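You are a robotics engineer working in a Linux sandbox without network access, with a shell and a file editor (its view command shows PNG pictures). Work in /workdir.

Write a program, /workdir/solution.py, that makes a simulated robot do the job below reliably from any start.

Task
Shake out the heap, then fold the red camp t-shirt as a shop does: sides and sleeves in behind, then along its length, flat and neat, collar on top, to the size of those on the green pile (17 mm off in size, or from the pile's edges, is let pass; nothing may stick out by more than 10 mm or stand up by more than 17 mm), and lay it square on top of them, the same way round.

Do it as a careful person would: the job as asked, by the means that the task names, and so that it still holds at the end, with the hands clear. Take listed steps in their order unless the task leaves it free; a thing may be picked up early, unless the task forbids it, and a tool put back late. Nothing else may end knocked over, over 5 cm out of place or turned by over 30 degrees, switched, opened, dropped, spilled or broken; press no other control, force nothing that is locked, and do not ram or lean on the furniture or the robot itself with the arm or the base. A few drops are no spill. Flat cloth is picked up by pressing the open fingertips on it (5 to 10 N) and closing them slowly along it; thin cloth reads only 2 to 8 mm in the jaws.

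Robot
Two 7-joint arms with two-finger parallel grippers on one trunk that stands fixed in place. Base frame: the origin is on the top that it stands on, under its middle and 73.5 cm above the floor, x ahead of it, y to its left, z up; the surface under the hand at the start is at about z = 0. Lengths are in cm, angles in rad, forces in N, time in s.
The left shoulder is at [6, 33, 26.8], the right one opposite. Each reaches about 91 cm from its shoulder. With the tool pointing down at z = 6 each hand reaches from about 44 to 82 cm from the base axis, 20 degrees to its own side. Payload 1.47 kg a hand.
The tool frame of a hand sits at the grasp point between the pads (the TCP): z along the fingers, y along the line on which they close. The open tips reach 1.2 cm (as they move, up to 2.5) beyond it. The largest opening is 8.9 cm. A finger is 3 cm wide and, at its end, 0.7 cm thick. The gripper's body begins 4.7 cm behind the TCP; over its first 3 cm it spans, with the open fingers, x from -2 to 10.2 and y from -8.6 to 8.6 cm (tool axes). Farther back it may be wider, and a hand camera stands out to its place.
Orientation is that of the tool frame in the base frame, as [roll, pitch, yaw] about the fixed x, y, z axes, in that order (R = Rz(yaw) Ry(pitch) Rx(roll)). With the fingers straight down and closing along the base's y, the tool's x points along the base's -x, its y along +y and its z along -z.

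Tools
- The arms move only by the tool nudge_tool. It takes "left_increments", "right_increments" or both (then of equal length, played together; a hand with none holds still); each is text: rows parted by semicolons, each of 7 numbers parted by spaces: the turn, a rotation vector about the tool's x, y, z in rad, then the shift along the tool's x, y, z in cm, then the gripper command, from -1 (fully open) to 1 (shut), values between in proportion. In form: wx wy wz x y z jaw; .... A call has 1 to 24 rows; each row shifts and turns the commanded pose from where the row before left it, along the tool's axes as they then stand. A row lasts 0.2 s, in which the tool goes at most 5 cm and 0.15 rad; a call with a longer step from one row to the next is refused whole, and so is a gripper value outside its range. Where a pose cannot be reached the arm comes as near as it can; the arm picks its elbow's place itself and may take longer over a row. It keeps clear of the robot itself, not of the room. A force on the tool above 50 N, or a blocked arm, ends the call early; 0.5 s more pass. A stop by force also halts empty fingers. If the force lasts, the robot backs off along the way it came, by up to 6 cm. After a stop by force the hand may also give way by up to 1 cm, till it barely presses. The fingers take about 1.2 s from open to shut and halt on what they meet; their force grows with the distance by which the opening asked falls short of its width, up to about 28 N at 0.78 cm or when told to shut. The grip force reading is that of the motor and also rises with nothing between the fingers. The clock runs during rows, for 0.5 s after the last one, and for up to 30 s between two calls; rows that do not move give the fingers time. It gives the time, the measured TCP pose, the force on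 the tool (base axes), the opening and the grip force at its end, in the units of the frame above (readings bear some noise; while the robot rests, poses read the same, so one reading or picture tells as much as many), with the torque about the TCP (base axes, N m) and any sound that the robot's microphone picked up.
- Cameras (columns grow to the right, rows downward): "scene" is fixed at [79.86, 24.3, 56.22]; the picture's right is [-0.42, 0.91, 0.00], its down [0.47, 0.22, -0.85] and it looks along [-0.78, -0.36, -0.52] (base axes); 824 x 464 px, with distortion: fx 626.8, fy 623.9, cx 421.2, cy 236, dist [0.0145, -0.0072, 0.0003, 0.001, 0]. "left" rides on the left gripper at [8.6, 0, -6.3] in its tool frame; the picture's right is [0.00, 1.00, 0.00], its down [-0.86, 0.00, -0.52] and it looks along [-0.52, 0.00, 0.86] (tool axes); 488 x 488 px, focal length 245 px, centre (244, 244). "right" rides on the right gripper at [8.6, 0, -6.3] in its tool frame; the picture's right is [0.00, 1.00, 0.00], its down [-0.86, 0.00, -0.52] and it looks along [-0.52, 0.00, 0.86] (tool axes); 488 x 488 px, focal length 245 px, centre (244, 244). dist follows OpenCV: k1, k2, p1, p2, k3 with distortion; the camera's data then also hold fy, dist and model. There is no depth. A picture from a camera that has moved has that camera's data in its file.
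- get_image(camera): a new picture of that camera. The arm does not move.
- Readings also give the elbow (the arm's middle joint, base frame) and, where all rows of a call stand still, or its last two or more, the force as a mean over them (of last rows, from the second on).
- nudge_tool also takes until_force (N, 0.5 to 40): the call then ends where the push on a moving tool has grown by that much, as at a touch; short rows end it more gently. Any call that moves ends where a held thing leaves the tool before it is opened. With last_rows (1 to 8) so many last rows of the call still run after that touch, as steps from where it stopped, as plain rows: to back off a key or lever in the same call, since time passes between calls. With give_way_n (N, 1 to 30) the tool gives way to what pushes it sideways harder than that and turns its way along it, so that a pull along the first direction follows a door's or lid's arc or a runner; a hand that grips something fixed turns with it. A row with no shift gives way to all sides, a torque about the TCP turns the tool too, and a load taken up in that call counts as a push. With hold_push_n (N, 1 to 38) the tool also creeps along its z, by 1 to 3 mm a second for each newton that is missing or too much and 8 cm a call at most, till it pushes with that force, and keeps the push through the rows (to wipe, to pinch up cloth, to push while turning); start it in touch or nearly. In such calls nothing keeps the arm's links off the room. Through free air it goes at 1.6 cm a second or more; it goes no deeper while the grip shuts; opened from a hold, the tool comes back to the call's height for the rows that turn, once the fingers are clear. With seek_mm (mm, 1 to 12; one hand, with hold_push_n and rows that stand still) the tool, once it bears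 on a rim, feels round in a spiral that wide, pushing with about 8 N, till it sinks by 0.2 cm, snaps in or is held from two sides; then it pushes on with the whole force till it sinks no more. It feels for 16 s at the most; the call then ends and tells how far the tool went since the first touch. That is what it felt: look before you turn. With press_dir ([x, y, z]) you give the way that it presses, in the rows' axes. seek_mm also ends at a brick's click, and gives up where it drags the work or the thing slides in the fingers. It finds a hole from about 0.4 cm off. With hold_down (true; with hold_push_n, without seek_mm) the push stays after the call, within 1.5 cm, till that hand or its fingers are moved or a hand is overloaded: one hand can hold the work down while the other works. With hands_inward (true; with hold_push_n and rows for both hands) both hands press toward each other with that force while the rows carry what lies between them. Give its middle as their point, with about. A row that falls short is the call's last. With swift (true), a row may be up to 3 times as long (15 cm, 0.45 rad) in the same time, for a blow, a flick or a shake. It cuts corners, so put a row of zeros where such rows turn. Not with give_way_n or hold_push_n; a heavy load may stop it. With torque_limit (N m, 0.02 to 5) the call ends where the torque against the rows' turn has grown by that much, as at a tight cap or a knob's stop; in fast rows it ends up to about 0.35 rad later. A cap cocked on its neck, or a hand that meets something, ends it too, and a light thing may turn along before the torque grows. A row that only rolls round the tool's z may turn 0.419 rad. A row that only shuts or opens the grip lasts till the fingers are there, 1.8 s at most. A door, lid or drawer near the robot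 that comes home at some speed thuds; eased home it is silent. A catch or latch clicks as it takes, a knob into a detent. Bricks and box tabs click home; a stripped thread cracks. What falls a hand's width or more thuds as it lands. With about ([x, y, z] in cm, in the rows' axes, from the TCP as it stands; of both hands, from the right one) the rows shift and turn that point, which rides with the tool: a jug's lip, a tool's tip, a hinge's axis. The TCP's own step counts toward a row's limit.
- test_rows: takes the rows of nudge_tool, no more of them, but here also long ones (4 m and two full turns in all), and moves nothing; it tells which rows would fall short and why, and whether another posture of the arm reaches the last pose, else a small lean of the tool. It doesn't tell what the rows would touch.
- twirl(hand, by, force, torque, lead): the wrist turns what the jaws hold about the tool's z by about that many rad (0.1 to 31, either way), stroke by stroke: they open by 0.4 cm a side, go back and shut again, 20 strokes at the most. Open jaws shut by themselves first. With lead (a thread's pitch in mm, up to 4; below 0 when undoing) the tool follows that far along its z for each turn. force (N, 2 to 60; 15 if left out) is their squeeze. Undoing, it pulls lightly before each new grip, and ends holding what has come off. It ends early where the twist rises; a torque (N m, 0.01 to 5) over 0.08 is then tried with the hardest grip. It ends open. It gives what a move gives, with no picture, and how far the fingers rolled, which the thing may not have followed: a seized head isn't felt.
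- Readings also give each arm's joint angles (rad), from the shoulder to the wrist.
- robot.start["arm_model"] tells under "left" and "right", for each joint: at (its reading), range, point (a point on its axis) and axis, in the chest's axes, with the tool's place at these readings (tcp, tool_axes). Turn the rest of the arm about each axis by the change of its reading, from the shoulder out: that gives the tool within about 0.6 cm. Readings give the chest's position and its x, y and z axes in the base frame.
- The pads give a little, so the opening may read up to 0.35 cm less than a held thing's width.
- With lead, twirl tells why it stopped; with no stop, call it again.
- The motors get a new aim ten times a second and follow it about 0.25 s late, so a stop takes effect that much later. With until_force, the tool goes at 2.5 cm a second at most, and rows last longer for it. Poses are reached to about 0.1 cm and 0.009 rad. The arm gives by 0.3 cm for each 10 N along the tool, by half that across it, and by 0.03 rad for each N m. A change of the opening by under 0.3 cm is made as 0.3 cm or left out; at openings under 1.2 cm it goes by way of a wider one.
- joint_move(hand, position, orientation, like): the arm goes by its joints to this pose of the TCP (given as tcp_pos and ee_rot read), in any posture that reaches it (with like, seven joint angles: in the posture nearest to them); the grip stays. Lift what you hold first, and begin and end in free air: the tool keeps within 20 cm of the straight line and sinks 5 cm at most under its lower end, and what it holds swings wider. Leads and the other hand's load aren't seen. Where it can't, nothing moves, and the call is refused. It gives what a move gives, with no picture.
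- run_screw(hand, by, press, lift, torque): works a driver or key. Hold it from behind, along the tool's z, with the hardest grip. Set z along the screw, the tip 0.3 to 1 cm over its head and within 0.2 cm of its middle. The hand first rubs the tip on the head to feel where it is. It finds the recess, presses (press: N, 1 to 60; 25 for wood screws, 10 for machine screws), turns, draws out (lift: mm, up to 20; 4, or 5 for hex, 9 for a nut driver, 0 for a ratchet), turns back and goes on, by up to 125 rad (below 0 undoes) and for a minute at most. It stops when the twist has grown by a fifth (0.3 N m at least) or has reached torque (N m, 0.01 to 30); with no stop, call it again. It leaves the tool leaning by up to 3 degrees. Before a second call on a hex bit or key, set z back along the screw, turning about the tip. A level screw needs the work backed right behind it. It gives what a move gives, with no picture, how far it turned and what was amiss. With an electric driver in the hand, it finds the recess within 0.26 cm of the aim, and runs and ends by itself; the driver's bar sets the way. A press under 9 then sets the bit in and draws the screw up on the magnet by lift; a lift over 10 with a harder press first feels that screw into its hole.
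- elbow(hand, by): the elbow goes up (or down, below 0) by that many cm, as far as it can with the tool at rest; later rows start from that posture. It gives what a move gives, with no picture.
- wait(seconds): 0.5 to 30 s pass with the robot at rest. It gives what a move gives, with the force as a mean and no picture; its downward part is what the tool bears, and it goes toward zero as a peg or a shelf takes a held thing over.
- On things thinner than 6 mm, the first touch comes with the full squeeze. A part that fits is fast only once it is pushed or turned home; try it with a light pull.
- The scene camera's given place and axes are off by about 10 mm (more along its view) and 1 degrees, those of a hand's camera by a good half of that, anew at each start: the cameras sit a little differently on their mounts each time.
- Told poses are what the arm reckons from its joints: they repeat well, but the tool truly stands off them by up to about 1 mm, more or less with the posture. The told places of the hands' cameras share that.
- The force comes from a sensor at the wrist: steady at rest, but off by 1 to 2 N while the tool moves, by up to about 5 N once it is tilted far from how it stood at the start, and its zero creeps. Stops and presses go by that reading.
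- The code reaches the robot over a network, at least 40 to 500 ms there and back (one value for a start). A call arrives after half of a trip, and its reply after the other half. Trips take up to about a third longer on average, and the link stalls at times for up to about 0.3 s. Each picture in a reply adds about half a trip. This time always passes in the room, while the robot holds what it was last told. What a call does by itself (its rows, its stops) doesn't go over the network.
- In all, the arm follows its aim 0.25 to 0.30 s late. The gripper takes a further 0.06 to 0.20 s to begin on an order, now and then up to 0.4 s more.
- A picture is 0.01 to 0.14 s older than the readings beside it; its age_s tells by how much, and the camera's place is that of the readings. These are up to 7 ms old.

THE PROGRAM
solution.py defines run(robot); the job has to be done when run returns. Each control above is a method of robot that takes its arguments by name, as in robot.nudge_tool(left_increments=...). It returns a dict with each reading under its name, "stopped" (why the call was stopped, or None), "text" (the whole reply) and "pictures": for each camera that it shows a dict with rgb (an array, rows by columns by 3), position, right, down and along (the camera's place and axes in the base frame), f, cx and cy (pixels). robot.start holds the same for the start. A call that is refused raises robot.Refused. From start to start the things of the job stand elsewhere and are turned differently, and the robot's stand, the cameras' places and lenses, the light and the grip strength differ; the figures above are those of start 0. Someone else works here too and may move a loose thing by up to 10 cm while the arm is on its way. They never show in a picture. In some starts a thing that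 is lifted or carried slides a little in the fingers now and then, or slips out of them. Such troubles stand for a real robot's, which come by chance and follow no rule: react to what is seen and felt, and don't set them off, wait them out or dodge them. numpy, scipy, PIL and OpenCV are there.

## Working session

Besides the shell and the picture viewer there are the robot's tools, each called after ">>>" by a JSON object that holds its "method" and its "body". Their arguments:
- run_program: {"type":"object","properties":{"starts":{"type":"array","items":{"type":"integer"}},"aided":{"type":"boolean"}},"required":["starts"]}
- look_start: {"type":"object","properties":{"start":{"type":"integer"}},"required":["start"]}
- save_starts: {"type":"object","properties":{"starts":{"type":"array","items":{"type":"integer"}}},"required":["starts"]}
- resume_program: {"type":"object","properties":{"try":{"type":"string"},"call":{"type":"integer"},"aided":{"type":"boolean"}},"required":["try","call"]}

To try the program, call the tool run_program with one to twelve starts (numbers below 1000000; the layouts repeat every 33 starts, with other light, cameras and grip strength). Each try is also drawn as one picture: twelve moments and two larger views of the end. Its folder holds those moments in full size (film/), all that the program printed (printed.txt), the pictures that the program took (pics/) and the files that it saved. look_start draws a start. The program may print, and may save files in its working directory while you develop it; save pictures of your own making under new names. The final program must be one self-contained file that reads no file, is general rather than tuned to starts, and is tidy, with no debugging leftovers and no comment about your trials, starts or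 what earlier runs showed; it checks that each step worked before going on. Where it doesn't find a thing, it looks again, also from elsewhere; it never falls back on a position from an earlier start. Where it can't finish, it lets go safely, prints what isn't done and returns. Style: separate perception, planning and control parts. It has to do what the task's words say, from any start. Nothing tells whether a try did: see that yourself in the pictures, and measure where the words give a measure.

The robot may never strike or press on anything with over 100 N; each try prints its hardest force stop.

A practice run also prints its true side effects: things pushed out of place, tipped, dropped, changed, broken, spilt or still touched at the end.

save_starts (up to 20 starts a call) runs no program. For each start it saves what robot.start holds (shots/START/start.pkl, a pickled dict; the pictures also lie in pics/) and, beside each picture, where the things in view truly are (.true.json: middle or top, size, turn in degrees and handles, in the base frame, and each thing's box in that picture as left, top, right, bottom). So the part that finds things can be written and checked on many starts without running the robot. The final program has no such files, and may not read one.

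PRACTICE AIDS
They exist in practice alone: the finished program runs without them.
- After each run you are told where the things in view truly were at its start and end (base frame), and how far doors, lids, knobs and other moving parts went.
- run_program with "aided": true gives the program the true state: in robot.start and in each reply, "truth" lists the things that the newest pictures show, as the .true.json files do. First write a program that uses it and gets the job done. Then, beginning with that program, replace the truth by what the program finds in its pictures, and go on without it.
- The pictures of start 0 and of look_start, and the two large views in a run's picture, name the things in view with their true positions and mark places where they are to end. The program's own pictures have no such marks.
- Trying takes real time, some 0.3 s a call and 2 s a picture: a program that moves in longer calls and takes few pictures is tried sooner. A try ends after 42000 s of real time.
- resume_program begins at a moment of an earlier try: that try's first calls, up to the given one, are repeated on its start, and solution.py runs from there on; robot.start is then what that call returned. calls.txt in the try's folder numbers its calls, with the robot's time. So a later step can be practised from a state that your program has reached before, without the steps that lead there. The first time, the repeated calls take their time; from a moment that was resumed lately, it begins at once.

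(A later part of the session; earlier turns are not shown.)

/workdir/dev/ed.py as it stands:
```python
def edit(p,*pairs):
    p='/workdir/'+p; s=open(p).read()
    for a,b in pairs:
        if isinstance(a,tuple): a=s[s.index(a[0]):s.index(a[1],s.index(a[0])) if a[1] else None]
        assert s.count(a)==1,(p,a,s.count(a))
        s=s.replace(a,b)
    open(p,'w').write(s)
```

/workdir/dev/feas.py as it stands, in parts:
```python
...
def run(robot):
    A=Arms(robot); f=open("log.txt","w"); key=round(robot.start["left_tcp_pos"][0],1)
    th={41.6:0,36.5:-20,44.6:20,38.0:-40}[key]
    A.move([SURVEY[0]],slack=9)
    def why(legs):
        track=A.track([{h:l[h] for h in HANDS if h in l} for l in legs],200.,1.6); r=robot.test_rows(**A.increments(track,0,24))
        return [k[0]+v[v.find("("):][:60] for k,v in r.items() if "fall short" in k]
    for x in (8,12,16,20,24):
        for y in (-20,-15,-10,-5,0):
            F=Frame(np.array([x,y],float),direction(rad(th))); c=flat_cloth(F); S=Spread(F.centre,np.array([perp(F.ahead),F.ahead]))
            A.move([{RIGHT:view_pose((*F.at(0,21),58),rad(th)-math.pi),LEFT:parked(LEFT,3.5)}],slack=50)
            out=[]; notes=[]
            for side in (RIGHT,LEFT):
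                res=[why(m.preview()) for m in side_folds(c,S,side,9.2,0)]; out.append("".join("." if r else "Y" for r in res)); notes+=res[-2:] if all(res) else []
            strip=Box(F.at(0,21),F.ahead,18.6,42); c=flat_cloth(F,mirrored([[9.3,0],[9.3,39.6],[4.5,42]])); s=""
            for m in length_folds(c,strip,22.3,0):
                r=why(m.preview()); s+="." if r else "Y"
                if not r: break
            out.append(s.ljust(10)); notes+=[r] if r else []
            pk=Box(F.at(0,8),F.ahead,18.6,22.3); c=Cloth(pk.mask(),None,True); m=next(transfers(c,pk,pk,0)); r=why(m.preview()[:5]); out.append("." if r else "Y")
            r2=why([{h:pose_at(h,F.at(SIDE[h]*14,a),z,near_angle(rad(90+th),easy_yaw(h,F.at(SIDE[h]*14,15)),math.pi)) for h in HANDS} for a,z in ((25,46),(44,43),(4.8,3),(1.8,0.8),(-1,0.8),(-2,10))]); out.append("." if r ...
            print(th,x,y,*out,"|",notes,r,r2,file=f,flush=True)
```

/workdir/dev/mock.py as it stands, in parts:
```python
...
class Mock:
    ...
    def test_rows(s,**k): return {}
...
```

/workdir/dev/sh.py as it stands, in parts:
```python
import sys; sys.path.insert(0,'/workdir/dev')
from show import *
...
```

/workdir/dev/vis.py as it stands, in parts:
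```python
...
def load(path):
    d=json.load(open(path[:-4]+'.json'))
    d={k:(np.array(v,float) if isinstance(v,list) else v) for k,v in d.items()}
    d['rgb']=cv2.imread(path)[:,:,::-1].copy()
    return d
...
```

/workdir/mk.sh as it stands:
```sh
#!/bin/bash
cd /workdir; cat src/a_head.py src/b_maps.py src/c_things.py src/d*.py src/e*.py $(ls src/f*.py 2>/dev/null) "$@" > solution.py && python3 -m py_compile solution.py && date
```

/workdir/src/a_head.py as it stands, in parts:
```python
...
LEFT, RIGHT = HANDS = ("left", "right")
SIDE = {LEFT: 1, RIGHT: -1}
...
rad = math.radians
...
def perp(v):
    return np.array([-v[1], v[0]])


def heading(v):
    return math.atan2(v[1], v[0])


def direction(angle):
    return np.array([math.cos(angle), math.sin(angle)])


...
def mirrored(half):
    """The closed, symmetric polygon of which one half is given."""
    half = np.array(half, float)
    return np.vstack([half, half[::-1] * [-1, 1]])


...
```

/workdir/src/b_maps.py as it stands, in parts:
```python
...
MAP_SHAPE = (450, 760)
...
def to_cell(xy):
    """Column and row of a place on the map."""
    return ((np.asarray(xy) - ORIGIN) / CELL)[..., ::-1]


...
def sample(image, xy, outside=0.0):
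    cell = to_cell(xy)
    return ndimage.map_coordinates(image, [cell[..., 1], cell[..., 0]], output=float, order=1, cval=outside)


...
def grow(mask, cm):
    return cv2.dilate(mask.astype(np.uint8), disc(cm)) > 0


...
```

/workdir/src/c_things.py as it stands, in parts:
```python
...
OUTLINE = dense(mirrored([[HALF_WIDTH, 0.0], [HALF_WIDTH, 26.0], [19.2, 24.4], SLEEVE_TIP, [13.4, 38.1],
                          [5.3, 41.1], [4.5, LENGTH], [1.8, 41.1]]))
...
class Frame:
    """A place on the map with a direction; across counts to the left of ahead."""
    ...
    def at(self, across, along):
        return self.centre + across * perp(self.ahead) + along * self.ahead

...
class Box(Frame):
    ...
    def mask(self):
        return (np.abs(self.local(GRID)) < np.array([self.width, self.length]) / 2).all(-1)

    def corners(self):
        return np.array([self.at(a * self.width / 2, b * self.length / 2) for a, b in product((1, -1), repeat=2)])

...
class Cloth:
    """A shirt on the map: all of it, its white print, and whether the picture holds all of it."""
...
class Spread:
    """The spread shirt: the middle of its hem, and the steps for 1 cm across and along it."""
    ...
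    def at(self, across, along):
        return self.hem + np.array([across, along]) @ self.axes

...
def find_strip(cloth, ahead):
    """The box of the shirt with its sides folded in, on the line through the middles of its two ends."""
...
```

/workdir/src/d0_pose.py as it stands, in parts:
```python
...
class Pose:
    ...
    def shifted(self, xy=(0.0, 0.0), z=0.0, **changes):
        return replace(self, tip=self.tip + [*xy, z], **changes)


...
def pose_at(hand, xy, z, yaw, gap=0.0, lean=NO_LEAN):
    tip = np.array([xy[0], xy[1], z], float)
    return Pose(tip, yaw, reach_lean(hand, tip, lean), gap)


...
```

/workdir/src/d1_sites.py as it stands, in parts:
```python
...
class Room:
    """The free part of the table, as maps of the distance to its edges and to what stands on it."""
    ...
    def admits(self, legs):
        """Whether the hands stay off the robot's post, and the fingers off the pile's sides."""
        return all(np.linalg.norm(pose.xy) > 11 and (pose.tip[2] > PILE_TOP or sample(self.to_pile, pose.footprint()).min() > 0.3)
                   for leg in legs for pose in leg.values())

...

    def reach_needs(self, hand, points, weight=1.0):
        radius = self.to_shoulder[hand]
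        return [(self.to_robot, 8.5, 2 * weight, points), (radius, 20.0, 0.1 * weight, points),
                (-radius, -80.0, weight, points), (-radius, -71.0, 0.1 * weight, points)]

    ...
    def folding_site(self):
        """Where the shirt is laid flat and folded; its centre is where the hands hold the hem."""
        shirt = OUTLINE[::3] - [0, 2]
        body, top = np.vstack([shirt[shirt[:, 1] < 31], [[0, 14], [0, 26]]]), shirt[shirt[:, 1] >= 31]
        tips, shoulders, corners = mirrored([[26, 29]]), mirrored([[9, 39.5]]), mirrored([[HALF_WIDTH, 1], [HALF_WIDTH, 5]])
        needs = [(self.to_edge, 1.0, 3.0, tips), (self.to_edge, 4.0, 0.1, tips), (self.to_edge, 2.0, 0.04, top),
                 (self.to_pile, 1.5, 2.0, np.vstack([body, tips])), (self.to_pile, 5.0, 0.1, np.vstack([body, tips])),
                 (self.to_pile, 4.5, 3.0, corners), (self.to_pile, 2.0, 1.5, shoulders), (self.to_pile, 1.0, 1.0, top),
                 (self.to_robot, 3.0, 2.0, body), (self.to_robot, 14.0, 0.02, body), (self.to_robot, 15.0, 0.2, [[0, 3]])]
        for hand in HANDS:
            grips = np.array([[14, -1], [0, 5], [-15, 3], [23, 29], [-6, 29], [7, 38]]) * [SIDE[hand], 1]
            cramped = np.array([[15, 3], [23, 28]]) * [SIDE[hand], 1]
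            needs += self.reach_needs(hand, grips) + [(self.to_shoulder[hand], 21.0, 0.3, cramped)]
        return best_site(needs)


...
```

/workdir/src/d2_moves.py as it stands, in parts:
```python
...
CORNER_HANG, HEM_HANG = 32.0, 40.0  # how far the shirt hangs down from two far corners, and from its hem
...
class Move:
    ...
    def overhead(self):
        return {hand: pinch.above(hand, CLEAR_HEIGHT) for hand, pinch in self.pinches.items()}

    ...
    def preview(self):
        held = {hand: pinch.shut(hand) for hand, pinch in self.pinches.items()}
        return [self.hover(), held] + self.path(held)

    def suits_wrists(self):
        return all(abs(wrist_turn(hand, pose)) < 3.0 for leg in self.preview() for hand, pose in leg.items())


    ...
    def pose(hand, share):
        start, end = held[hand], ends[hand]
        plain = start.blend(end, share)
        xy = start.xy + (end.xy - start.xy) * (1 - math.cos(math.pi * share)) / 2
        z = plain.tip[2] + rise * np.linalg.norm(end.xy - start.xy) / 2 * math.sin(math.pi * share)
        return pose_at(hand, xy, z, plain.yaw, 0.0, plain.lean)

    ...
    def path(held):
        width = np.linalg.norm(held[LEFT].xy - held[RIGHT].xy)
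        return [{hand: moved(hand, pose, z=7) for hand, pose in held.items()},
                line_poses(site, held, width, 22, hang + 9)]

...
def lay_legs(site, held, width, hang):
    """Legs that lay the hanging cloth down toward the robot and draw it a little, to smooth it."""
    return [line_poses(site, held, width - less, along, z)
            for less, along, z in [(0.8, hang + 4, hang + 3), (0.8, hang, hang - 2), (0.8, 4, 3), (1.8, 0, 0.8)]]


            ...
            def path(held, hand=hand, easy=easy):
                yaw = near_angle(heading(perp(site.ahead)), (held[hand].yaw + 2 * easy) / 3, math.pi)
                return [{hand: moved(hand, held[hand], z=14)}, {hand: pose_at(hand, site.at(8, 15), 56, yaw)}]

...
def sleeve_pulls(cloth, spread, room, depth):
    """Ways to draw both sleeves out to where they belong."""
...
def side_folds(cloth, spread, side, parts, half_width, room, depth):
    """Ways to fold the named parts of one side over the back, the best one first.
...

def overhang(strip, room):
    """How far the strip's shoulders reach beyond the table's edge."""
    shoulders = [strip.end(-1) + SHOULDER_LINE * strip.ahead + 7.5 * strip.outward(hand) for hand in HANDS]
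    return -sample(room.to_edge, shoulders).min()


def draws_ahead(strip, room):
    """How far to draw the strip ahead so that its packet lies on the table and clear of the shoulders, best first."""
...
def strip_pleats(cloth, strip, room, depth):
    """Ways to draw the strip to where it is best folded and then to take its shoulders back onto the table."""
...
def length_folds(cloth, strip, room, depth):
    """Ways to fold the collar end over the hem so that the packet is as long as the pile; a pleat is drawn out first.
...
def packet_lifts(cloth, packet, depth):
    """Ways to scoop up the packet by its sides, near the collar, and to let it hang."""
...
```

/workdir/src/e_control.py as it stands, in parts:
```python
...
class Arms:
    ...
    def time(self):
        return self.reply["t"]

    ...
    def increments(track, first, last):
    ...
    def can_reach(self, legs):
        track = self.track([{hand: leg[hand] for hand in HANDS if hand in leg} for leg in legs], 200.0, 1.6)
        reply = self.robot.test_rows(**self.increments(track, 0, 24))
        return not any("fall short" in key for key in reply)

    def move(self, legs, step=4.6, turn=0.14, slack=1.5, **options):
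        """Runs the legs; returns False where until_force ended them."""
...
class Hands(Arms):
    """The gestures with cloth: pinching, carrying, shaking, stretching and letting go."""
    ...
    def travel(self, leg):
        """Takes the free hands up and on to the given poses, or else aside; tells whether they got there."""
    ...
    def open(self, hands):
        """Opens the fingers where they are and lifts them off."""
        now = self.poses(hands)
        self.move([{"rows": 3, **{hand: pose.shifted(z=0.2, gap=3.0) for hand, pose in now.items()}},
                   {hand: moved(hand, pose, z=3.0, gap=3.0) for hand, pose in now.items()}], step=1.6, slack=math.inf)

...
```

```bash
cd /workdir && cat > dev/probe.py <<'E'
import time as _tm
def flat_cloth(F,pts):
    m=np.zeros(MAP_SHAPE,np.uint8); cv2.fillPoly(m,[to_cell(np.array([F.at(*p) for p in pts])).round().astype(np.int32)],1); return Cloth(m>0,m>9,True)
def run(robot):
    A=Hands(robot); f=open("log.txt","w"); t0=_tm.time()
    def P(*a): print(*a,f"[{_tm.time()-t0:.0f}s t={A.time():.0f}]",file=f,flush=True)
    job=KEYS.get(round(robot.start["left_tcp_pos"][0],1))
    P(job,robot.start["left_tcp_pos"])
    A.move([{h:A.pose(h).shifted(gap=0.5) for h in HANDS},{"rows":4}],slack=99); A.asked={h:0.5 for h in HANDS}
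    def why(legs):
        track=A.track([{h:l[h] for h in HANDS if h in l} for l in legs],200.,1.6); r=robot.test_rows(**A.increments(track,0,24))
        return [k[0]+v[v.find("("):][:75] for k,v in r.items() if "fall short" in k]
    if job=="lay":
        for y in (-17,-21,-25,-29,-38):
            for yaw in (-90,-270):
                ok=A.travel({LEFT:pose_at(LEFT,(46,y+28),25,rad(90),0.5),RIGHT:pose_at(RIGHT,(46,y),25,rad(yaw),0.5)})
                for lean in (0,15,30):
                    best=None
                    for x in (20,18,16,14,12,10):
                        r=why([{LEFT:pose_at(LEFT,(xx,y+28),z,rad(90),0.5),RIGHT:pose_at(RIGHT,(xx,y),z,rad(yaw),0.5,np.array([-rad(l),0]))} for xx,z,l in ((x+4,3,lean),(x,0.8,lean))])
                        if r: break
                        best=x
                    P(ok,y,yaw,lean,"min x",best,r)
    else:
        T=np.ones(MAP_SHAPE,bool); room=Room(T,Box(np.array([70.,70.]),np.array([1.,0]),19,23))
        for x,y,th in job:
            F=Frame(np.array([x,y],float),direction(rad(th))); c=flat_cloth(F,OUTLINE-[0,2]); S=Spread(F.at(0,-2),np.array([perp(F.ahead),F.ahead]))
            for side in (RIGHT,LEFT):
                found=None; notes=[]
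                for i,m in enumerate(side_folds(c,S,side,("sleeve","hem"),9.15,room,0.0)):
                    if not room.admits(m.preview()): notes.append(f"{i}:post"); continue
                    if not m.suits_wrists(): notes.append(f"{i}:wrist"); continue
                    if not A.travel(m.overhead()): notes.append(f"{i}:travel"); continue
                    r=why(m.preview())
                    if not r: found=i; break
                    notes.append(f"{i}:{r}")
                P(x,y,th,side,"option",found,"|",*notes[-4:])
E
python3 - <<'E'
import pickle,glob
for n in (0,1,2,3,5,8):
    try: print(n,pickle.load(open(f'/workdir/shots/{n}/start.pkl','rb'))['left_tcp_pos'])
    except Exception as e: print(n,e)
E
```

```text
0 [41.56, 20.34, 26.08]
1 [35.82, 15.97, 32.48]
2 [35.43, 29.73, 32.77]
3 [52.45, 8.79, 35.74]
5 [32.88, 21.25, 35.82]
8 [36.49, 14.37, 36.56]
```

```bash
cd /workdir && cat > dev/keys.py <<'E'
KEYS={41.6:"lay",35.8:[(19,-11,0),(17,-11,0),(15,-11,0),(17,-13,0)],35.4:[(19,-24,4),(17,-24,0),(19,-22,0)],52.5:[(16,-7,0),(14,-7,0),(12,-7,0)],52.4:[(16,-7,0),(14,-7,0),(12,-7,0)],
32.9:[(21,11,-40),(19,13,-40),(18,12,-44),(20,8,-40)],36.5:[(18,0,-44),(16,2,-44),(15,-2,-8),(13,-2,0)]}
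E
./mk.sh dev/probe.py dev/keys.py
```

```text
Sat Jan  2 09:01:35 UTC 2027
```

>>> {"method": "run_program", "body": {"starts": [0,1,2,3,5,8]}}

```text
start 0: the program ran to its end; ended at 74 s after 171 calls; force stops 0; side effects: none; picture: runs/042_start0/film.png
truly, at the start (base frame, cm): red camp t-shirt middle [34.5, -2.2, 2.9], its own corners (two of the hem, then the upper outer ends) [[28.7, -1.1, 0.1], [34.9, 0.4, 0.1], [41.2, 3.5, 0.2], [28.9, -7.2, 0.1]], the middle of its top edge [40.3, -0.9, 1.7], 20% lying open; folded green t-shirt middle [35.6, 44.2, 4.0], turned 118.0 degrees; folded green t-shirt middle [36.0, 44.4, 1.9], turned 115.0 degrees; shirt board middle [36.0, 44.1, 0.5], turned 117.0 degrees
truly, at the end (base frame, cm): red camp t-shirt middle [34.5, -2.2, 2.9], its own corners (two of the hem, then the upper outer ends) [[28.7, -1.1, 0.1], [34.9, 0.4, 0.1], [41.2, 3.5, 0.2], [28.9, -7.2, 0.1]], the middle of its top edge [40.3, -0.9, 1.7], 20% lying open

start 1: the program ran to its end; ended at 53 s after 54 calls; force stops 0; side effects: none; picture: runs/042_start1/film.png
truly, at the start (base frame, cm): red camp t-shirt middle [49.4, -4.7, 2.9], its own corners (two of the hem, then the upper outer ends) [[43.9, -2.6, 0.1], [50.2, -2.2, 0.1], [57.0, -0.2, 0.2], [43.0, -8.7, 0.1]], the middle of its top edge [55.3, -4.4, 1.7], 20% lying open; folded green t-shirt middle [51.8, 41.4, 4.0], turned 102.0 degrees; folded green t-shirt middle [51.9, 40.5, 1.9], turned 99.0 degrees; shirt board middle [52.2, 41.2, 0.5], turned 100.0 degrees
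truly, at the end (base frame, cm): red camp t-shirt middle [49.4, -4.7, 2.9], its own corners (two of the hem, then the upper outer ends) [[43.9, -2.6, 0.1], [50.2, -2.2, 0.1], [57.0, -0.2, 0.2], [43.0, -8.7, 0.1]], the middle of its top edge [55.3, -4.4, 1.7], 20% lying open; folded green t-shirt middle [51.8, 41.4, 4.0], turned 102.0 degrees; folded green t-shirt middle [51.9, 40.5, 1.9], turned 99.0 degrees; shirt board middle [52.2, 41.2, 0.5], turned 100.0 degrees

start 2: the program ran to its end; ended at 42 s after 77 calls; force stops 0; side effects: none; picture: runs/042_start2/film.png
truly, at the start (base frame, cm): red camp t-shirt middle [24.4, 7.3, 2.9], its own corners (two of the hem, then the upper outer ends) [[18.7, 8.7, 0.1], [25.0, 9.8, 0.1], [31.5, 12.6, 0.2], [18.6, 2.6, 0.1]], the middle of its top edge [30.3, 8.2, 1.7], 21% lying open; folded green t-shirt middle [34.3, 51.2, 4.0], turned 71.0 degrees; folded green t-shirt middle [34.4, 50.6, 1.9], turned 68.0 degrees; shirt board middle [34.4, 50.8, 0.5], turned 69.0 degrees
truly, at the end (base frame, cm): red camp t-shirt middle [24.4, 7.3, 2.9], its own corners (two of the hem, then the upper outer ends) [[18.7, 8.7, 0.1], [25.0, 9.8, 0.1], [31.5, 12.6, 0.2], [18.6, 2.6, 0.1]], the middle of its top edge [30.3, 8.2, 1.7], 21% lying open

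start 3: the program ran to its end; ended at 59 s after 50 calls; force stops 0; side effects: none; picture: runs/042_start3/film.png
truly, at the start (base frame, cm): red camp t-shirt middle [34.3, -10.0, 2.9], its own corners (two of the hem, then the upper outer ends) [[29.0, -7.4, 0.1], [35.4, -7.6, 0.1], [42.3, -6.3, 0.2], [27.5, -13.4, 0.1]], the middle of its top edge [40.2, -10.4, 1.7], 20% lying open; folded green t-shirt middle [40.4, 24.5, 4.0], turned 116.0 degrees; folded green t-shirt middle [40.7, 24.6, 1.9], turned 113.0 degrees; shirt board middle [40.8, 24.4, 0.5], turned 115.0 degrees
truly, at the end (base frame, cm): red camp t-shirt middle [34.3, -10.0, 2.9], its own corners (two of the hem, then the upper outer ends) [[29.0, -7.4, 0.1], [35.4, -7.6, 0.1], [42.3, -6.3, 0.2], [27.5, -13.4, 0.1]], the middle of its top edge [40.2, -10.4, 1.7], 20% lying open; folded green t-shirt middle [40.4, 24.5, 4.0], turned 116.0 degrees; folded green t-shirt middle [40.7, 24.6, 1.9], turned 113.0 degrees; shirt board middle [40.8, 24.4, 0.5], turned 115.0 degrees

start 5: the program ran to its end; ended at 82 s after 138 calls; force stops 0; side effects: none; picture: runs/042_start5/film.png
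truly, at the start (base frame, cm): red camp t-shirt middle [35.7, 8.0, 2.9], its own corners (two of the hem, then the upper outer ends) [[30.0, 9.5, 0.1], [36.3, 10.5, 0.1], [42.9, 13.1, 0.2], [29.7, 3.4, 0.1]], the middle of its top edge [41.5, 8.7, 1.7], 20% lying open; folded green t-shirt middle [42.4, 38.3, 4.0], turned 104.0 degrees; folded green t-shirt middle [42.5, 37.4, 1.9], turned 102.0 degrees; shirt board middle [42.7, 38.0, 0.5], turned 103.0 degrees
truly, at the end (base frame, cm): red camp t-shirt middle [35.7, 8.0, 2.9], its own corners (two of the hem, then the upper outer ends) [[30.0, 9.5, 0.1], [36.3, 10.5, 0.1], [42.9, 13.1, 0.2], [29.7, 3.4, 0.1]], the middle of its top edge [41.5, 8.7, 1.7], 20% lying open; folded green t-shirt middle [42.4, 38.3, 4.0], turned 104.0 degrees; folded green t-shirt middle [42.5, 37.4, 1.9], turned 102.0 degrees; shirt board middle [42.7, 38.0, 0.5], turned 103.0 degrees

start 8: the program ran to its end; ended at 70 s after 85 calls; force stops 0; side effects: none; picture: runs/042_start8/film.png
truly, at the start (base frame, cm): red camp t-shirt middle [41.7, -7.1, 2.9], its own corners (two of the hem, then the upper outer ends) [[36.8, -3.9, 0.1], [43.1, -4.9, 0.1], [50.1, -4.5, 0.2], [34.6, -9.6, 0.1]], the middle of its top edge [47.5, -8.3, 1.7], 20% lying open; folded green t-shirt middle [51.6, 40.8, 4.0], turned 76.0 degrees
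truly, at the end (base frame, cm): red camp t-shirt middle [41.7, -7.1, 2.9], its own corners (two of the hem, then the upper outer ends) [[36.8, -3.9, 0.1], [43.1, -4.9, 0.1], [50.1, -4.5, 0.2], [34.6, -9.6, 0.1]], the middle of its top edge [47.5, -8.3, 1.7], 20% lying open; folded green t-shirt middle [51.6, 40.8, 4.0], turned 76.0 degrees; folded green t-shirt middle [51.7, 40.6, 1.9], turned 73.0 degrees; shirt board middle [51.8, 40.4, 0.5], turned 74.0 degrees
```

```bash
cd /workdir; for n in 0 1 2 3 5 8; do cat runs/042_start$n/log.txt | cut -c1-420; done
```

```text
lay [41.56, 20.34, 26.08] [0s t=0]
True -17 -90 0 min x 10 [] [7s t=8]
True -17 -90 15 min x 10 [] [8s t=8]
True -17 -90 30 min x 10 [] [10s t=8]
True -17 -270 0 min x 14 ['r(row 2: joint 4, 7 at its end (1 is at the shoulder); short by 1.2 cm and 0'] [14s t=15]
True -17 -270 15 min x 10 [] [16s t=15]
True -17 -270 30 min x 10 [] [17s t=15]
True -21 -90 0 min x 10 [] [23s t=23]
True -21 -90 15 min x 10 [] [25s t=23]
True -21 -90 30 min x 10 [] [26s t=23]
True -21 -270 0 min x 12 ["r(row 2: the arm would meet the robot's body; short by 1.8 cm and 0.035 rad;"] [31s t=29]
True -21 -270 15 min x 12 ["r(row 2: the arm would meet the robot's body; short by 0.4 cm and 0.017 rad;"] [33s t=29]
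True -21 -270 30 min x 10 [] [34s t=29]
True -25 -90 0 min x 10 [] [40s t=37]
True -25 -90 15 min x 10 [] [41s t=37]
True -25 -90 30 min x 10 [] [43s t=37]
True -25 -270 0 min x 12 ["r(row 2: the arm would meet the robot's body; short by 2.8 cm and 0.087 rad;"] [47s t=44]
True -25 -270 15 min x 12 ["r(row 2: the arm would meet the robot's body; short by 1.3 cm and 0.052 rad;"] [49s t=44]
True -25 -270 30 min x 12 ["r(row 2: the arm would meet the robot's body; short by 1.0 cm and 0.0 rad; n"] [50s t=44]
True -29 -90 0 min x 16 ["r(row 2: the arm would meet the robot's body; short by 1.9 cm and 0.07 rad; "] [55s t=52]
True -29 -90 15 min x 18 ["r(row 2: the arm would meet the robot's body; short by 0.7 cm and 0.017 rad;"] [56s t=52]
True -29 -90 30 min x 16 ["r(row 2: the arm would meet the robot's body; short by 0.9 cm and 0.0 rad; n"] [57s t=52]
True -29 -270 0 min x 16 ["r(row 2: the arm would meet the robot's body; short by 1.6 cm and 0.07 rad; "] [61s t=58]
True -29 -270 15 min x 18 ["r(row 2: the arm would meet the robot's body; short by 0.7 cm and 0.017 rad;"] [62s t=58]
True -29 -270 30 min x 16 ["r(row 2: the arm would meet the robot's body; short by 0.9 cm and 0.0 rad; n"] [63s t=58]
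True -38 -90 0 min x 14 ["r(row 2: the arm would meet the robot's body; short by 2.0 cm and 0.07 rad; "] [68s t=66]
True -38 -90 15 min x 16 ["r(row 2: the arm would meet the robot's body; short by 1.1 cm and 0.035 rad;"] [69s t=66]
True -38 -90 30 min x 14 ["r(row 2: the arm would meet the robot's body; short by 1.9 cm and 0.0 rad; n"] [70s t=66]
True -38 -270 0 min x 16 ["r(row 2: the arm would meet the robot's body; short by 1.0 cm and 0.035 rad;"] [74s t=72]
True -38 -270 15 min x 16 ["r(row 2: the arm would meet the robot's body; short by 1.5 cm and 0.052 rad;"] [75s t=72]
True -38 -270 30 min x 16 ["r(row 2: the arm would meet the robot's body; short by 0.4 cm and 0.0 rad; n"] [76s t=72]
[(19, -11, 0), (17, -11, 0), (15, -11, 0), (17, -13, 0)] [35.82, 15.97, 32.48] [0s t=0]
19 -11 0 right option 0 | [9s t=11]
19 -11 0 left option 0 | [13s t=16]
17 -11 0 right option 3 | 0:travel 1:travel 2:travel [18s t=23]
17 -11 0 left option 0 | [22s t=29]
15 -11 0 right option 3 | 0:travel 1:travel 2:travel [27s t=35]
15 -11 0 left option 0 | [32s t=41]
17 -13 0 right option 3 | 0:travel 1:travel 2:travel [37s t=48]
17 -13 0 left option 0 | [41s t=53]
[(19, -24, 4), (17, -24, 0), (19, -22, 0)] [35.43, 29.73, 32.77] [0s t=0]
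19 -24 4 right option 6 | 2:travel 3:travel 4:travel 5:travel [12s t=15]
19 -24 4 left option 0 | [16s t=20]
17 -24 0 right option 6 | 2:travel 3:travel 4:travel 5:travel [21s t=26]
17 -24 0 left option 0 | [24s t=30]
19 -22 0 right option 6 | 2:travel 3:travel 4:travel 5:travel [29s t=37]
19 -22 0 left option 0 | [33s t=42]
[(16, -7, 0), (14, -7, 0), (12, -7, 0)] [52.45, 8.79, 35.74] [0s t=0]
16 -7 0 right option 0 | [11s t=16]
16 -7 0 left option 0 | [16s t=22]
14 -7 0 right option 3 | 0:travel 1:travel 2:travel [23s t=31]
14 -7 0 left option 0 | [28s t=37]
12 -7 0 right option 6 | 2:travel 3:travel 4:travel 5:travel [38s t=52]
12 -7 0 left option 0 | [42s t=58]
[(21, 11, -40), (19, 13, -40), (18, 12, -44), (20, 8, -40)] [32.88, 21.25, 35.82] [0s t=0]
21 11 -40 right option 0 | [9s t=12]
21 11 -40 left option 9 | 5:travel 6:travel 7:travel 8:travel [17s t=22]
19 13 -40 right option 3 | 0:post 1:post 2:post [23s t=27]
19 13 -40 left option 12 | 8:travel 9:travel 10:travel 11:travel [54s t=44]
18 12 -44 right option 9 | 5:post 6:post 7:post 8:post [59s t=52]
18 12 -44 left option 0 | [64s t=58]
20 8 -40 right option 0 | [68s t=64]
20 8 -40 left option 12 | 8:travel 9:travel 10:travel 11:travel [88s t=82]
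[(18, 0, -44), (16, 2, -44), (15, -2, -8), (13, -2, 0)] [36.49, 14.37, 36.56] [0s t=0]
18 0 -44 right option 0 | [8s t=12]
18 0 -44 left option 6 | 2:travel 3:travel 4:travel 5:travel [16s t=22]
16 2 -44 right option 0 | [20s t=26]
16 2 -44 left option 12 | 8:travel 9:travel 10:travel 11:travel [52s t=46]
15 -2 -8 right option 0 | [55s t=51]
15 -2 -8 left option 0 | [59s t=57]
13 -2 0 right option 0 | [63s t=63]
13 -2 0 left option 0 | [67s t=69]
```

```bash
cd /workdir && cat > dev/sites2.py <<'E'
import sys,time; sys.path.insert(0,'/workdir/dev')
from sh import *
L=pickle.load(open('/workdir/dev/layouts.pkl','rb'))
def sites(src):
    g=dict(globals()); exec(open(src+'/d0_pose.py').read()+open(src+'/d1_sites.py').read(),g); out={}
    for n,l in sorted(L.items()):
        T=np.unpackbits(l['table']).reshape(MAP_SHAPE)>0; B=Box(l["pile"][0],-l["pile"][1],*l["pile"][2:]); R=g['Room'](T,B); f=R.folding_site()
        o=lambda pts:-sample(R.to_edge,np.array([f.at(*p) for p in pts])).min()
        sh=g['SHOULDER']; r=min(np.linalg.norm(f.at(SIDE[h]*14,0)-sh[h]) for h in HANDS)
        out[n]=f"({f.centre[0]:.0f},{f.centre[1]:3.0f},{math.degrees(heading(f.ahead)):3.0f}) over {o([[9,37.7],[-9,37.7]]):5.1f} tip {o([[24.8,30],[-24.8,30]]):5.1f} r {r:4.1f} post {min(np.linalg.norm(f.at(a,3)) for a in range(-15,16)):4.1f} pile {sample(R.to_pile,np.array([f.at(*p) for p in OUTLINE-[0,2]])).min():4.1f}"
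    return out
a,b=sites('/workdir/old/src_041'),sites('/workdir/src')
for n in a: print(n,a[n],'|',b[n] if a[n]!=b[n] else 'same')
E
python3 - <<'E'
import sys; sys.path.insert(0,'/workdir/dev'); from ed import edit
edit('src/d1_sites.py',
("""    def reach_needs(self, hand, points, weight=1.0):
        radius = self.to_shoulder[hand]
        return [(self.to_robot, 8.5, 2 * weight, points),""","""    def reach_needs(self, hand, points, weight=1.0, gap=8.5):
        radius = self.to_shoulder[hand]
        return [(self.to_robot, gap, 2 * weight, points),"""),
("(self.to_edge, 2.0, 0.04, top),","(self.to_edge, 2.0, 0.04, top), (self.to_edge, -2.0, 2.5, shoulders - [0, 1.8]),"),
("needs += self.reach_needs(hand, grips) +","needs += self.reach_needs(hand, grips, gap=6.5) +"))
E
python3 dev/sites2.py
```

```text
0 (18, -1,  0) over  -2.0 tip  -9.7 r 21.6 post 21.0 pile 13.1 | same
1 (21, -2,  0) over -13.6 tip -21.3 r 22.7 post 24.0 pile  7.6 | same
2 (16, -1,  0) over   1.0 tip  -6.7 r 20.6 post 19.0 pile 13.9 | same
3 (25,-12,  0) over  -0.2 tip  -7.7 r 20.2 post 28.0 pile  5.9 | same
4 (23,  9,-40) over   4.3 tip  -1.8 r 29.2 post 16.3 pile  4.6 | (16,  5,-28) over   2.5 tip  -0.1 r 22.8 post 14.8 pile  3.2
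5 (21, -2,  0) over  -4.0 tip -11.7 r 22.7 post 24.0 pile  6.6 | same
6 (21, -2,  0) over -13.0 tip -20.7 r 22.7 post 24.0 pile  7.9 | same
7 (24, -5,  0) over  -6.0 tip -13.7 r 22.8 post 27.0 pile  6.8 | same
8 (21, -2,  0) over -13.6 tip -21.3 r 22.7 post 24.0 pile  7.1 | same
9 (26, -9,  0) over  -5.0 tip -12.7 r 22.4 post 29.0 pile  6.3 | same
10 (23,-21, 12) over -11.2 tip -15.6 r 20.0 post 23.5 pile  4.2 | same
11 (23, -4,  0) over  -6.6 tip -14.1 r 22.7 post 26.0 pile  6.8 | same
12 (21,-24,  4) over   6.1 tip  -0.2 r 16.7 post 24.6 pile  4.5 | (17,-27,  8) over   2.5 tip  -2.7 r 15.1 post 21.4 pile  3.4
13 (21, -4, -4) over  -3.1 tip  -9.6 r 20.6 post 24.2 pile  6.7 | same
14 (27,-12,  0) over -10.3 tip  -4.5 r 22.1 post 30.0 pile  4.9 | same
15 (26,-22, 12) over -14.4 tip -12.3 r 23.1 post 26.7 pile  4.3 | same
16 (26,-13,  0) over  -4.2 tip -11.7 r 20.9 post 29.0 pile  5.7 | same
17 (26,-13,  0) over  -8.6 tip -16.3 r 20.9 post 29.0 pile  6.1 | same
18 (18, -7,  0) over   7.6 tip  -0.1 r 17.0 post 21.0 pile  3.0 | (13, -7, -4) over   2.9 tip  -3.8 r 13.5 post 16.5 pile  3.3
19 (27,-10,  0) over  -8.2 tip -15.7 r 22.8 post 30.0 pile  7.1 | same
20 (17, -2, -4) over   1.9 tip  -4.6 r 19.8 post 20.1 pile  3.2 | same
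21 (18, -2, -8) over   3.9 tip  -1.5 r 19.9 post 21.1 pile  1.6 | (16, -1,-12) over   1.8 tip  -2.2 r 19.6 post 18.9 pile  2.5
23 (26,-14,  0) over  -9.6 tip -17.3 r 20.6 post 29.0 pile  5.3 | same
24 (27,-11, -4) over  -2.7 tip  -9.0 r 21.6 post 30.7 pile  4.1 | same
25 (22,-11,  0) over   6.8 tip  -0.7 r 17.9 post 25.0 pile  2.6 | (18, -9,  0) over   2.8 tip  -4.7 r 15.6 post 21.0 pile  0.6
26 (21, -2, -4) over  -3.5 tip -10.0 r 22.1 post 24.1 pile  5.0 | same
27 (21, -2,  0) over  -3.6 tip -11.1 r 22.7 post 24.0 pile  9.1 | same
28 (21, -3,  0) over  -3.6 tip -11.3 r 21.9 post 24.0 pile  5.9 | same
29 (21, -2,  0) over -13.6 tip -21.1 r 22.7 post 24.0 pile 13.4 | same
30 (16,  0,-16) over   1.4 tip  -1.4 r 20.5 post 18.4 pile  2.4 | same
31 (20, -2,-44) over   2.0 tip  -5.2 r 21.4 post 18.8 pile  2.4 | same
32 (22,-23,  8) over   2.7 tip  -2.7 r 18.4 post 24.2 pile  5.0 | (21,-23,  8) over   1.7 tip  -3.7 r 17.4 post 23.2 pile  5.0
```

```bash
cd /workdir && cat > dev/probe.py <<'E'
import time as _tm, zlib, base64, pickle as _pk
def flat_cloth(F,pts):
    m=np.zeros(MAP_SHAPE,np.uint8); cv2.fillPoly(m,[to_cell(np.array([F.at(*p) for p in pts])).round().astype(np.int32)],1); return Cloth(m>0,m>9,True)
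def run(robot):
    A=Hands(robot); f=open("log.txt","w"); t0=_tm.time()
    def P(*a): print(*a,f"[{_tm.time()-t0:.0f}s]",file=f,flush=True)
    job=KEYS.get(round(robot.start["left_tcp_pos"][0],1))
    A.move([{h:A.pose(h).shifted(gap=0.5) for h in HANDS},{"rows":4}],slack=99); A.asked={h:0.5 for h in HANDS}
    def why(legs):
        track=A.track([{h:l[h] for h in HANDS if h in l} for l in legs],200.,1.6); r=robot.test_rows(**A.increments(track,0,24))
        return [k[0]+v[v.find("("):][:60] for k,v in r.items() if "fall short" in k]
    for n in job:
        l=_pk.loads(zlib.decompress(base64.b64decode(LAY)))[n]
        T=np.unpackbits(np.frombuffer(l[0],np.uint8)).reshape(MAP_SHAPE)>0; room=Room(T,Box(np.array(l[1]),np.array(l[2]),18.9,22.9)); F0=room.folding_site()
        def first(name,moves):
            found=None; notes=[]
            for i,m in enumerate(moves):
                if not room.admits(m.preview()): notes.append(f"{i}:admit"); continue
                if not m.suits_wrists(): notes.append(f"{i}:wrist"); continue
                if not A.travel(m.overhead()): notes.append(f"{i}:travel"); continue
                r=why(m.preview())
                if not r: found=i; break
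                notes.append(f"{i}:{r}")
            P("  ",name,"option",found,"|",*notes[-3:]); return m
        for dx in (0,-1.5):
            P("layout",n,F0.centre,round(math.degrees(heading(F0.ahead))),dx)
            F=Frame(F0.at(0,dx),F0.ahead)
            for ry in (-90,-270):
                held={h:pose_at(h,F.at(SIDE[h]*14,22),49,heading(F.ahead)+rad(90 if h==LEFT else ry),0.5) for h in HANDS}
                ok=A.travel(held); legs=lay_legs(F,held,28.8,HEM_HANG); P("   lay",ry,ok,why(legs),room.admits(legs))
            c=flat_cloth(F,OUTLINE-[0,2]); S=Spread(F.at(0,-2),np.array([perp(F.ahead),F.ahead]))
            first("sleeves",sleeve_pulls(flat_cloth(F,np.clip(OUTLINE,[-21.5,-9],[21.5,99])-[0,2]),S,room,0.0))
            for side in (RIGHT,LEFT): first(side,side_folds(c,S,side,("sleeve","hem"),9.15,room,0.0))
            c=flat_cloth(F,mirrored([[9.3,-2],[9.3,38.5],[4.5,40]])); c=replace(c,mask=c.mask&grow(T,1.5)); st=find_strip(c,F.ahead); o=overhang(st,room)
            P("   overhang",round(o,1),draws_ahead(st,room))
            if o>1.5:
                m=first("pleat",strip_pleats(c,st,room,0.0)); legs=m.preview(); d=(legs[3][LEFT].xy-legs[2][LEFT].xy)@F.ahead
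                c=flat_cloth(F,mirrored([[9.3,-2+d],[9.3,38.5-o-2.5],[4.5,40-o-2.5]])); st=find_strip(c,F.ahead); P("   drawn",round(d,1))
            m=first("length",length_folds(c,st,room,0.0)); legs=m.preview(); end=(legs[-1][LEFT].xy+legs[-1][RIGHT].xy)/2
            pk=Box(end+F.ahead*(11.4-4.0),F.ahead,18.9,22.9); P("   packet",pk.centre.round(),"edge",sample(room.to_edge,pk.corners()).min().round(1))
            first("scoop",packet_lifts(Cloth(pk.mask(),None,True),pk,0.0))
E
python3 - <<'E'
import pickle,zlib,base64
L=pickle.load(open('/workdir/dev/layouts.pkl','rb'))
D={n:(l['table'].tobytes(),l['pile'][0].tolist(),(-l['pile'][1]).tolist()) for n,l in L.items()}
open('/workdir/dev/keys.py','w').write("LAY=%r\nKEYS={41.6:[4],35.8:[12],35.4:[18],52.5:[25],52.4:[25],32.9:[21,32],36.5:[31]}\n"%base64.b64encode(zlib.compress(pickle.dumps(D,2))))
E
./mk.sh dev/probe.py dev/keys.py
```

```text
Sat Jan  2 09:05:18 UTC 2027
```

>>> {"method": "run_program", "body": {"starts": [0,1,2,3,5,8]}}

```text
start 0: the program ran to its end; ended at 89 s after 49 calls; force stops 0; side effects: none; picture: runs/043_start0/film.png
truly, at the start (base frame, cm): red camp t-shirt middle [34.5, -2.2, 2.9], its own corners (two of the hem, then the upper outer ends) [[28.7, -1.1, 0.1], [34.9, 0.4, 0.1], [41.2, 3.5, 0.2], [28.9, -7.2, 0.1]], the middle of its top edge [40.3, -0.9, 1.7], 20% lying open; folded green t-shirt middle [35.6, 44.2, 4.0], turned 118.0 degrees; folded green t-shirt middle [36.0, 44.4, 1.9], turned 115.0 degrees; shirt board middle [36.0, 44.1, 0.5], turned 117.0 degrees
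truly, at the end (base frame, cm): red camp t-shirt middle [34.5, -2.2, 2.9], its own corners (two of the hem, then the upper outer ends) [[28.7, -1.1, 0.1], [34.9, 0.4, 0.1], [41.2, 3.5, 0.2], [28.9, -7.2, 0.1]], the middle of its top edge [40.3, -0.9, 1.7], 20% lying open; folded green t-shirt middle [35.6, 44.2, 4.0], turned 118.0 degrees; folded green t-shirt middle [36.0, 44.4, 1.9], turned 115.0 degrees; shirt board middle [36.0, 44.1, 0.5], turned 117.0 degrees

start 1: the program ran to its end; ended at 86 s after 85 calls; force stops 0; side effects: none; picture: runs/043_start1/film.png
truly, at the start (base frame, cm): red camp t-shirt middle [49.4, -4.7, 2.9], its own corners (two of the hem, then the upper outer ends) [[43.9, -2.6, 0.1], [50.2, -2.2, 0.1], [57.0, -0.2, 0.2], [43.0, -8.7, 0.1]], the middle of its top edge [55.3, -4.4, 1.7], 20% lying open; folded green t-shirt middle [51.8, 41.4, 4.0], turned 102.0 degrees; folded green t-shirt middle [51.9, 40.5, 1.9], turned 99.0 degrees; shirt board middle [52.2, 41.2, 0.5], turned 100.0 degrees
truly, at the end (base frame, cm): red camp t-shirt middle [49.4, -4.7, 2.9], its own corners (two of the hem, then the upper outer ends) [[43.9, -2.6, 0.1], [50.2, -2.2, 0.1], [57.0, -0.2, 0.2], [43.0, -8.7, 0.1]], the middle of its top edge [55.3, -4.4, 1.7], 20% lying open; model cabin leaflet middle [47.6, -31.0, -19.2], turned 90.0 degrees

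start 2: the program ran to its end; ended at 85 s after 95 calls; force stops 0; side effects: none; picture: runs/043_start2/film.png
truly, at the start (base frame, cm): red camp t-shirt middle [24.4, 7.3, 2.9], its own corners (two of the hem, then the upper outer ends) [[18.7, 8.7, 0.1], [25.0, 9.8, 0.1], [31.5, 12.6, 0.2], [18.6, 2.6, 0.1]], the middle of its top edge [30.3, 8.2, 1.7], 21% lying open; folded green t-shirt middle [34.3, 51.2, 4.0], turned 71.0 degrees; folded green t-shirt middle [34.4, 50.6, 1.9], turned 68.0 degrees; shirt board middle [34.4, 50.8, 0.5], turned 69.0 degrees
truly, at the end (base frame, cm): red camp t-shirt middle [24.4, 7.3, 2.9], its own corners (two of the hem, then the upper outer ends) [[18.7, 8.7, 0.1], [25.0, 9.8, 0.1], [31.5, 12.6, 0.2], [18.6, 2.6, 0.1]], the middle of its top edge [30.3, 8.2, 1.7], 21% lying open; model cabin leaflet middle [27.6, -21.0, -19.2], turned 90.0 degrees

start 3: the program ran to its end; ended at 107 s after 49 calls; force stops 0; side effects: none; picture: runs/043_start3/film.png
truly, at the start (base frame, cm): red camp t-shirt middle [34.3, -10.0, 2.9], its own corners (two of the hem, then the upper outer ends) [[29.0, -7.4, 0.1], [35.4, -7.6, 0.1], [42.3, -6.3, 0.2], [27.5, -13.4, 0.1]], the middle of its top edge [40.2, -10.4, 1.7], 20% lying open; folded green t-shirt middle [40.4, 24.5, 4.0], turned 116.0 degrees; folded green t-shirt middle [40.7, 24.6, 1.9], turned 113.0 degrees; shirt board middle [40.8, 24.4, 0.5], turned 115.0 degrees
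truly, at the end (base frame, cm): red camp t-shirt middle [34.3, -10.0, 2.9], its own corners (two of the hem, then the upper outer ends) [[29.0, -7.4, 0.1], [35.4, -7.6, 0.1], [42.3, -6.3, 0.2], [27.5, -13.4, 0.1]], the middle of its top edge [40.2, -10.4, 1.7], 20% lying open; folded green t-shirt middle [40.4, 24.5, 4.0], turned 116.0 degrees; folded green t-shirt middle [40.7, 24.6, 1.9], turned 113.0 degrees; shirt board middle [40.8, 24.4, 0.5], turned 115.0 degrees

start 5: the program ran to its end; ended at 179 s after 123 calls; force stops 0; side effects: none; picture: runs/043_start5/film.png
truly, at the start (base frame, cm): red camp t-shirt middle [35.7, 8.0, 2.9], its own corners (two of the hem, then the upper outer ends) [[30.0, 9.5, 0.1], [36.3, 10.5, 0.1], [42.9, 13.1, 0.2], [29.7, 3.4, 0.1]], the middle of its top edge [41.5, 8.7, 1.7], 20% lying open; folded green t-shirt middle [42.4, 38.3, 4.0], turned 104.0 degrees; folded green t-shirt middle [42.5, 37.4, 1.9], turned 102.0 degrees; shirt board middle [42.7, 38.0, 0.5], turned 103.0 degrees
truly, at the end (base frame, cm): red camp t-shirt middle [35.7, 8.0, 2.9], its own corners (two of the hem, then the upper outer ends) [[30.0, 9.5, 0.1], [36.3, 10.5, 0.1], [42.9, 13.1, 0.2], [29.7, 3.4, 0.1]], the middle of its top edge [41.5, 8.7, 1.7], 20% lying open

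start 8: the program ran to its end; ended at 156 s after 204 calls; force stops 0; side effects: none; picture: runs/043_start8/film.png
truly, at the start (base frame, cm): red camp t-shirt middle [41.7, -7.1, 2.9], its own corners (two of the hem, then the upper outer ends) [[36.8, -3.9, 0.1], [43.1, -4.9, 0.1], [50.1, -4.5, 0.2], [34.6, -9.6, 0.1]], the middle of its top edge [47.5, -8.3, 1.7], 20% lying open; folded green t-shirt middle [51.6, 40.8, 4.0], turned 76.0 degrees
truly, at the end (base frame, cm): red camp t-shirt middle [41.7, -7.1, 2.9], its own corners (two of the hem, then the upper outer ends) [[36.8, -3.9, 0.1], [43.1, -4.9, 0.1], [50.1, -4.5, 0.2], [34.6, -9.6, 0.1]], the middle of its top edge [47.5, -8.3, 1.7], 20% lying open
```

```bash
cd /workdir; for n in 0 1 2 3 5 8; do cat runs/043_start$n/log.txt | cut -c1-320; done
```

```text
layout 4 [16.  5.] -28 0 [2s]
   lay -90 True [] True [6s]
   lay -270 True [] True [9s]
   sleeves option 0 | [13s]
   right option 0 | [15s]
   left option 0 | [19s]
   overhang 3.5 [13, 11, 15, 17, 19, 9] [19s]
   pleat option 0 | [22s]
   drawn 13.0 [22s]
   length option 4 | 1:wrist 2:wrist 3:wrist [26s]
   packet [35. -5.] edge 2.3 [26s]
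   scoop option 0 | [30s]
layout 4 [16.  5.] -28 -1.5 [30s]
   lay -90 True [] False [35s]
   lay -270 True [] False [38s]
   sleeves option 0 | [42s]
   right option 0 | [44s]
   left option 0 | [48s]
   overhang 2.2 [13, 15, 17, 19, 11, 21] [48s]
   pleat option 0 | [51s]
   drawn 13.0 [51s]
   length option 6 | 3:wrist 4:wrist 5:wrist [55s]
   packet [35. -5.] edge 1.9 [55s]
   scoop option 0 | [59s]
layout 12 [ 17. -27.] 8 0 [2s]
   lay -90 True [] True [6s]
   lay -270 True [] True [9s]
   sleeves option 0 | [12s]
   right option 6 | 3:travel 4:travel 5:travel [16s]
   left option 0 | [19s]
   overhang 3.9 [17, 15, 19, 13, 11, 9] [19s]
   pleat option 0 | [23s]
   drawn 17.0 [23s]
   length option 0 | [27s]
   packet [ 37. -24.] edge 3.4 [27s]
   scoop option 0 | [31s]
layout 12 [ 17. -27.] 8 -1.5 [31s]
   lay -90 True [] True [35s]
   lay -270 True [] True [38s]
   sleeves option 0 | [41s]
   right option 6 | 3:travel 4:travel 5:travel [45s]
   left option 0 | [48s]
   overhang 2.3 [19, 17, 21, 15, 13, 11] [48s]
   pleat option 0 | [51s]
   drawn 19.0 [51s]
   length option 0 | [55s]
   packet [ 37. -24.] edge 3.1 [55s]
   scoop option 0 | [59s]
layout 18 [13. -7.] -4 0 [2s]
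   lay -90 True [] True [6s]
   lay -270 True [] True [10s]
   sleeves option 0 | [14s]
   right option 6 | 3:travel 4:travel 5:travel [18s]
   left option 0 | [21s]
   overhang 4.4 [17, 15, 19, 13, 21, 11] [21s]
   pleat option 0 | [24s]
   drawn 17.0 [24s]
   length option 0 | [29s]
   packet [33. -8.] edge 3.3 [29s]
   scoop option 0 | [34s]
layout 18 [13. -7.] -4 -1.5 [34s]
   lay -90 True [] True [37s]
   lay -270 True ["r(row 4: the arm would meet the robot's body; short by 2.4 cm"] True [40s]
   sleeves option 0 | [44s]
   right option 9 | 6:travel 7:travel 8:travel [48s]
   left option 0 | [52s]
   overhang 2.9 [19, 17, 15, 21, 13, 23] [52s]
   pleat option 0 | [55s]
   drawn 19.0 [55s]
   length option 0 | [59s]
   packet [33. -8.] edge 2.8 [59s]
   scoop option 0 | [63s]
layout 25 [18. -9.] 0 0 [2s]
   lay -90 True [] True [10s]
   lay -270 True [] True [13s]
   sleeves option 0 | [17s]
   right option 0 | [20s]
   left option 0 | [24s]
   overhang 4.3 [17, 15, 13, 11, 19, 9] [24s]
   pleat option 0 | [28s]
   drawn 17.0 [28s]
   length option 0 | [34s]
   packet [38. -9.] edge 3.3 [34s]
   scoop option 0 | [38s]
layout 25 [18. -9.] 0 -1.5 [38s]
   lay -90 True [] True [43s]
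   lay -270 True [] True [46s]
   sleeves option 0 | [50s]
   right option 0 | [52s]
   left option 0 | [56s]
   overhang 2.7 [19, 17, 15, 13, 11, 21] [56s]
   pleat option 0 | [60s]
   drawn 19.0 [60s]
   length option 0 | [64s]
   packet [39. -9.] edge 2.7 [64s]
   scoop option 0 | [68s]
layout 21 [16. -1.] -12 0 [2s]
   lay -90 True [] True [7s]
   lay -270 True [] True [10s]
   sleeves option 0 | [14s]
   right option 0 | [16s]
   left option 0 | [20s]
   overhang 3.1 [17, 15, 13, 19, 11, 9] [20s]
   pleat option 0 | [24s]
   drawn 17.0 [24s]
   length option 0 | [29s]
   packet [36. -5.] edge 4.0 [29s]
   scoop option 0 | [34s]
layout 21 [16. -1.] -12 -1.5 [34s]
   lay -90 True [] True [38s]
   lay -270 True [] True [41s]
   sleeves option 0 | [45s]
   right option 6 | 3:travel 4:travel 5:travel [50s]
   left option 0 | [54s]
   overhang 1.7 [19, 17, 15, 13, 21, 11] [54s]
   pleat option 0 | [57s]
   drawn 19.0 [57s]
   length option 0 | [62s]
   packet [36. -5.] edge 3.6 [62s]
   scoop option 0 | [65s]
layout 32 [ 21. -23.] 8 0 [66s]
   lay -90 True [] True [70s]
   lay -270 True [] True [72s]
   sleeves option 0 | [76s]
   right option 0 | [78s]
   left option 0 | [81s]
   overhang 3.1 [17, 15, 19, 13, 11, 9] [81s]
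   pleat option 0 | [84s]
   drawn 17.0 [84s]
   length option 0 | [88s]
   packet [ 41. -20.] edge 4.4 [88s]
   scoop option 0 | [92s]
layout 32 [ 21. -23.] 8 -1.5 [92s]
   lay -90 True [] True [96s]
   lay -270 True [] True [98s]
   sleeves option 0 | [102s]
   right option 3 | 0:travel 1:travel 2:travel [106s]
   left option 0 | [110s]
   overhang 1.5 [17, 19, 15, 21, 13, 11] [110s]
   pleat option 0 | [113s]
   drawn 17.0 [113s]
   length option 0 | [117s]
   packet [ 39. -21.] edge 6.0 [117s]
   scoop option 0 | [121s]
layout 31 [20. -2.] -44 0 [2s]
   lay -90 True [] True [6s]
   lay -270 True [] True [9s]
   sleeves option 0 | [14s]
   right option None | 21:travel 22:travel 23:travel [32s]
   left option 12 | 9:travel 10:travel 11:travel [45s]
   overhang 3.6 [9, 7, 11, 13, 15, 17] [45s]
   pleat option 0 | [49s]
   drawn 9.0 [49s]
   length option 24 | 21:wrist 22:['l(row 3: the arm is stretched; short by 0.7 cm and 0.017 rad;', "r(row 11: the arm would meet the robot's body; short by 5.4 c"] 23:['l(row 3: the arm is stretched; short by 0.7 cm and 0.017 rad;'] [65s]
   packet [ 29. -10.] edge 11.9 [65s]
   scoop option 0 | [70s]
layout 31 [20. -2.] -44 -1.5 [70s]
   lay -90 True [] True [74s]
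   lay -270 True [] True [76s]
   sleeves option 0 | [80s]
   right option 0 | [83s]
   left option 12 | 9:travel 10:travel 11:travel [94s]
   overhang 2.0 [9, 11, 13, 15, 17, 19] [94s]
   pleat option 0 | [98s]
   drawn 9.0 [98s]
   length option 24 | 21:wrist 22:wrist 23:wrist [102s]
   packet [27. -9.] edge 13.5 [102s]
   scoop option 0 | [106s]
```

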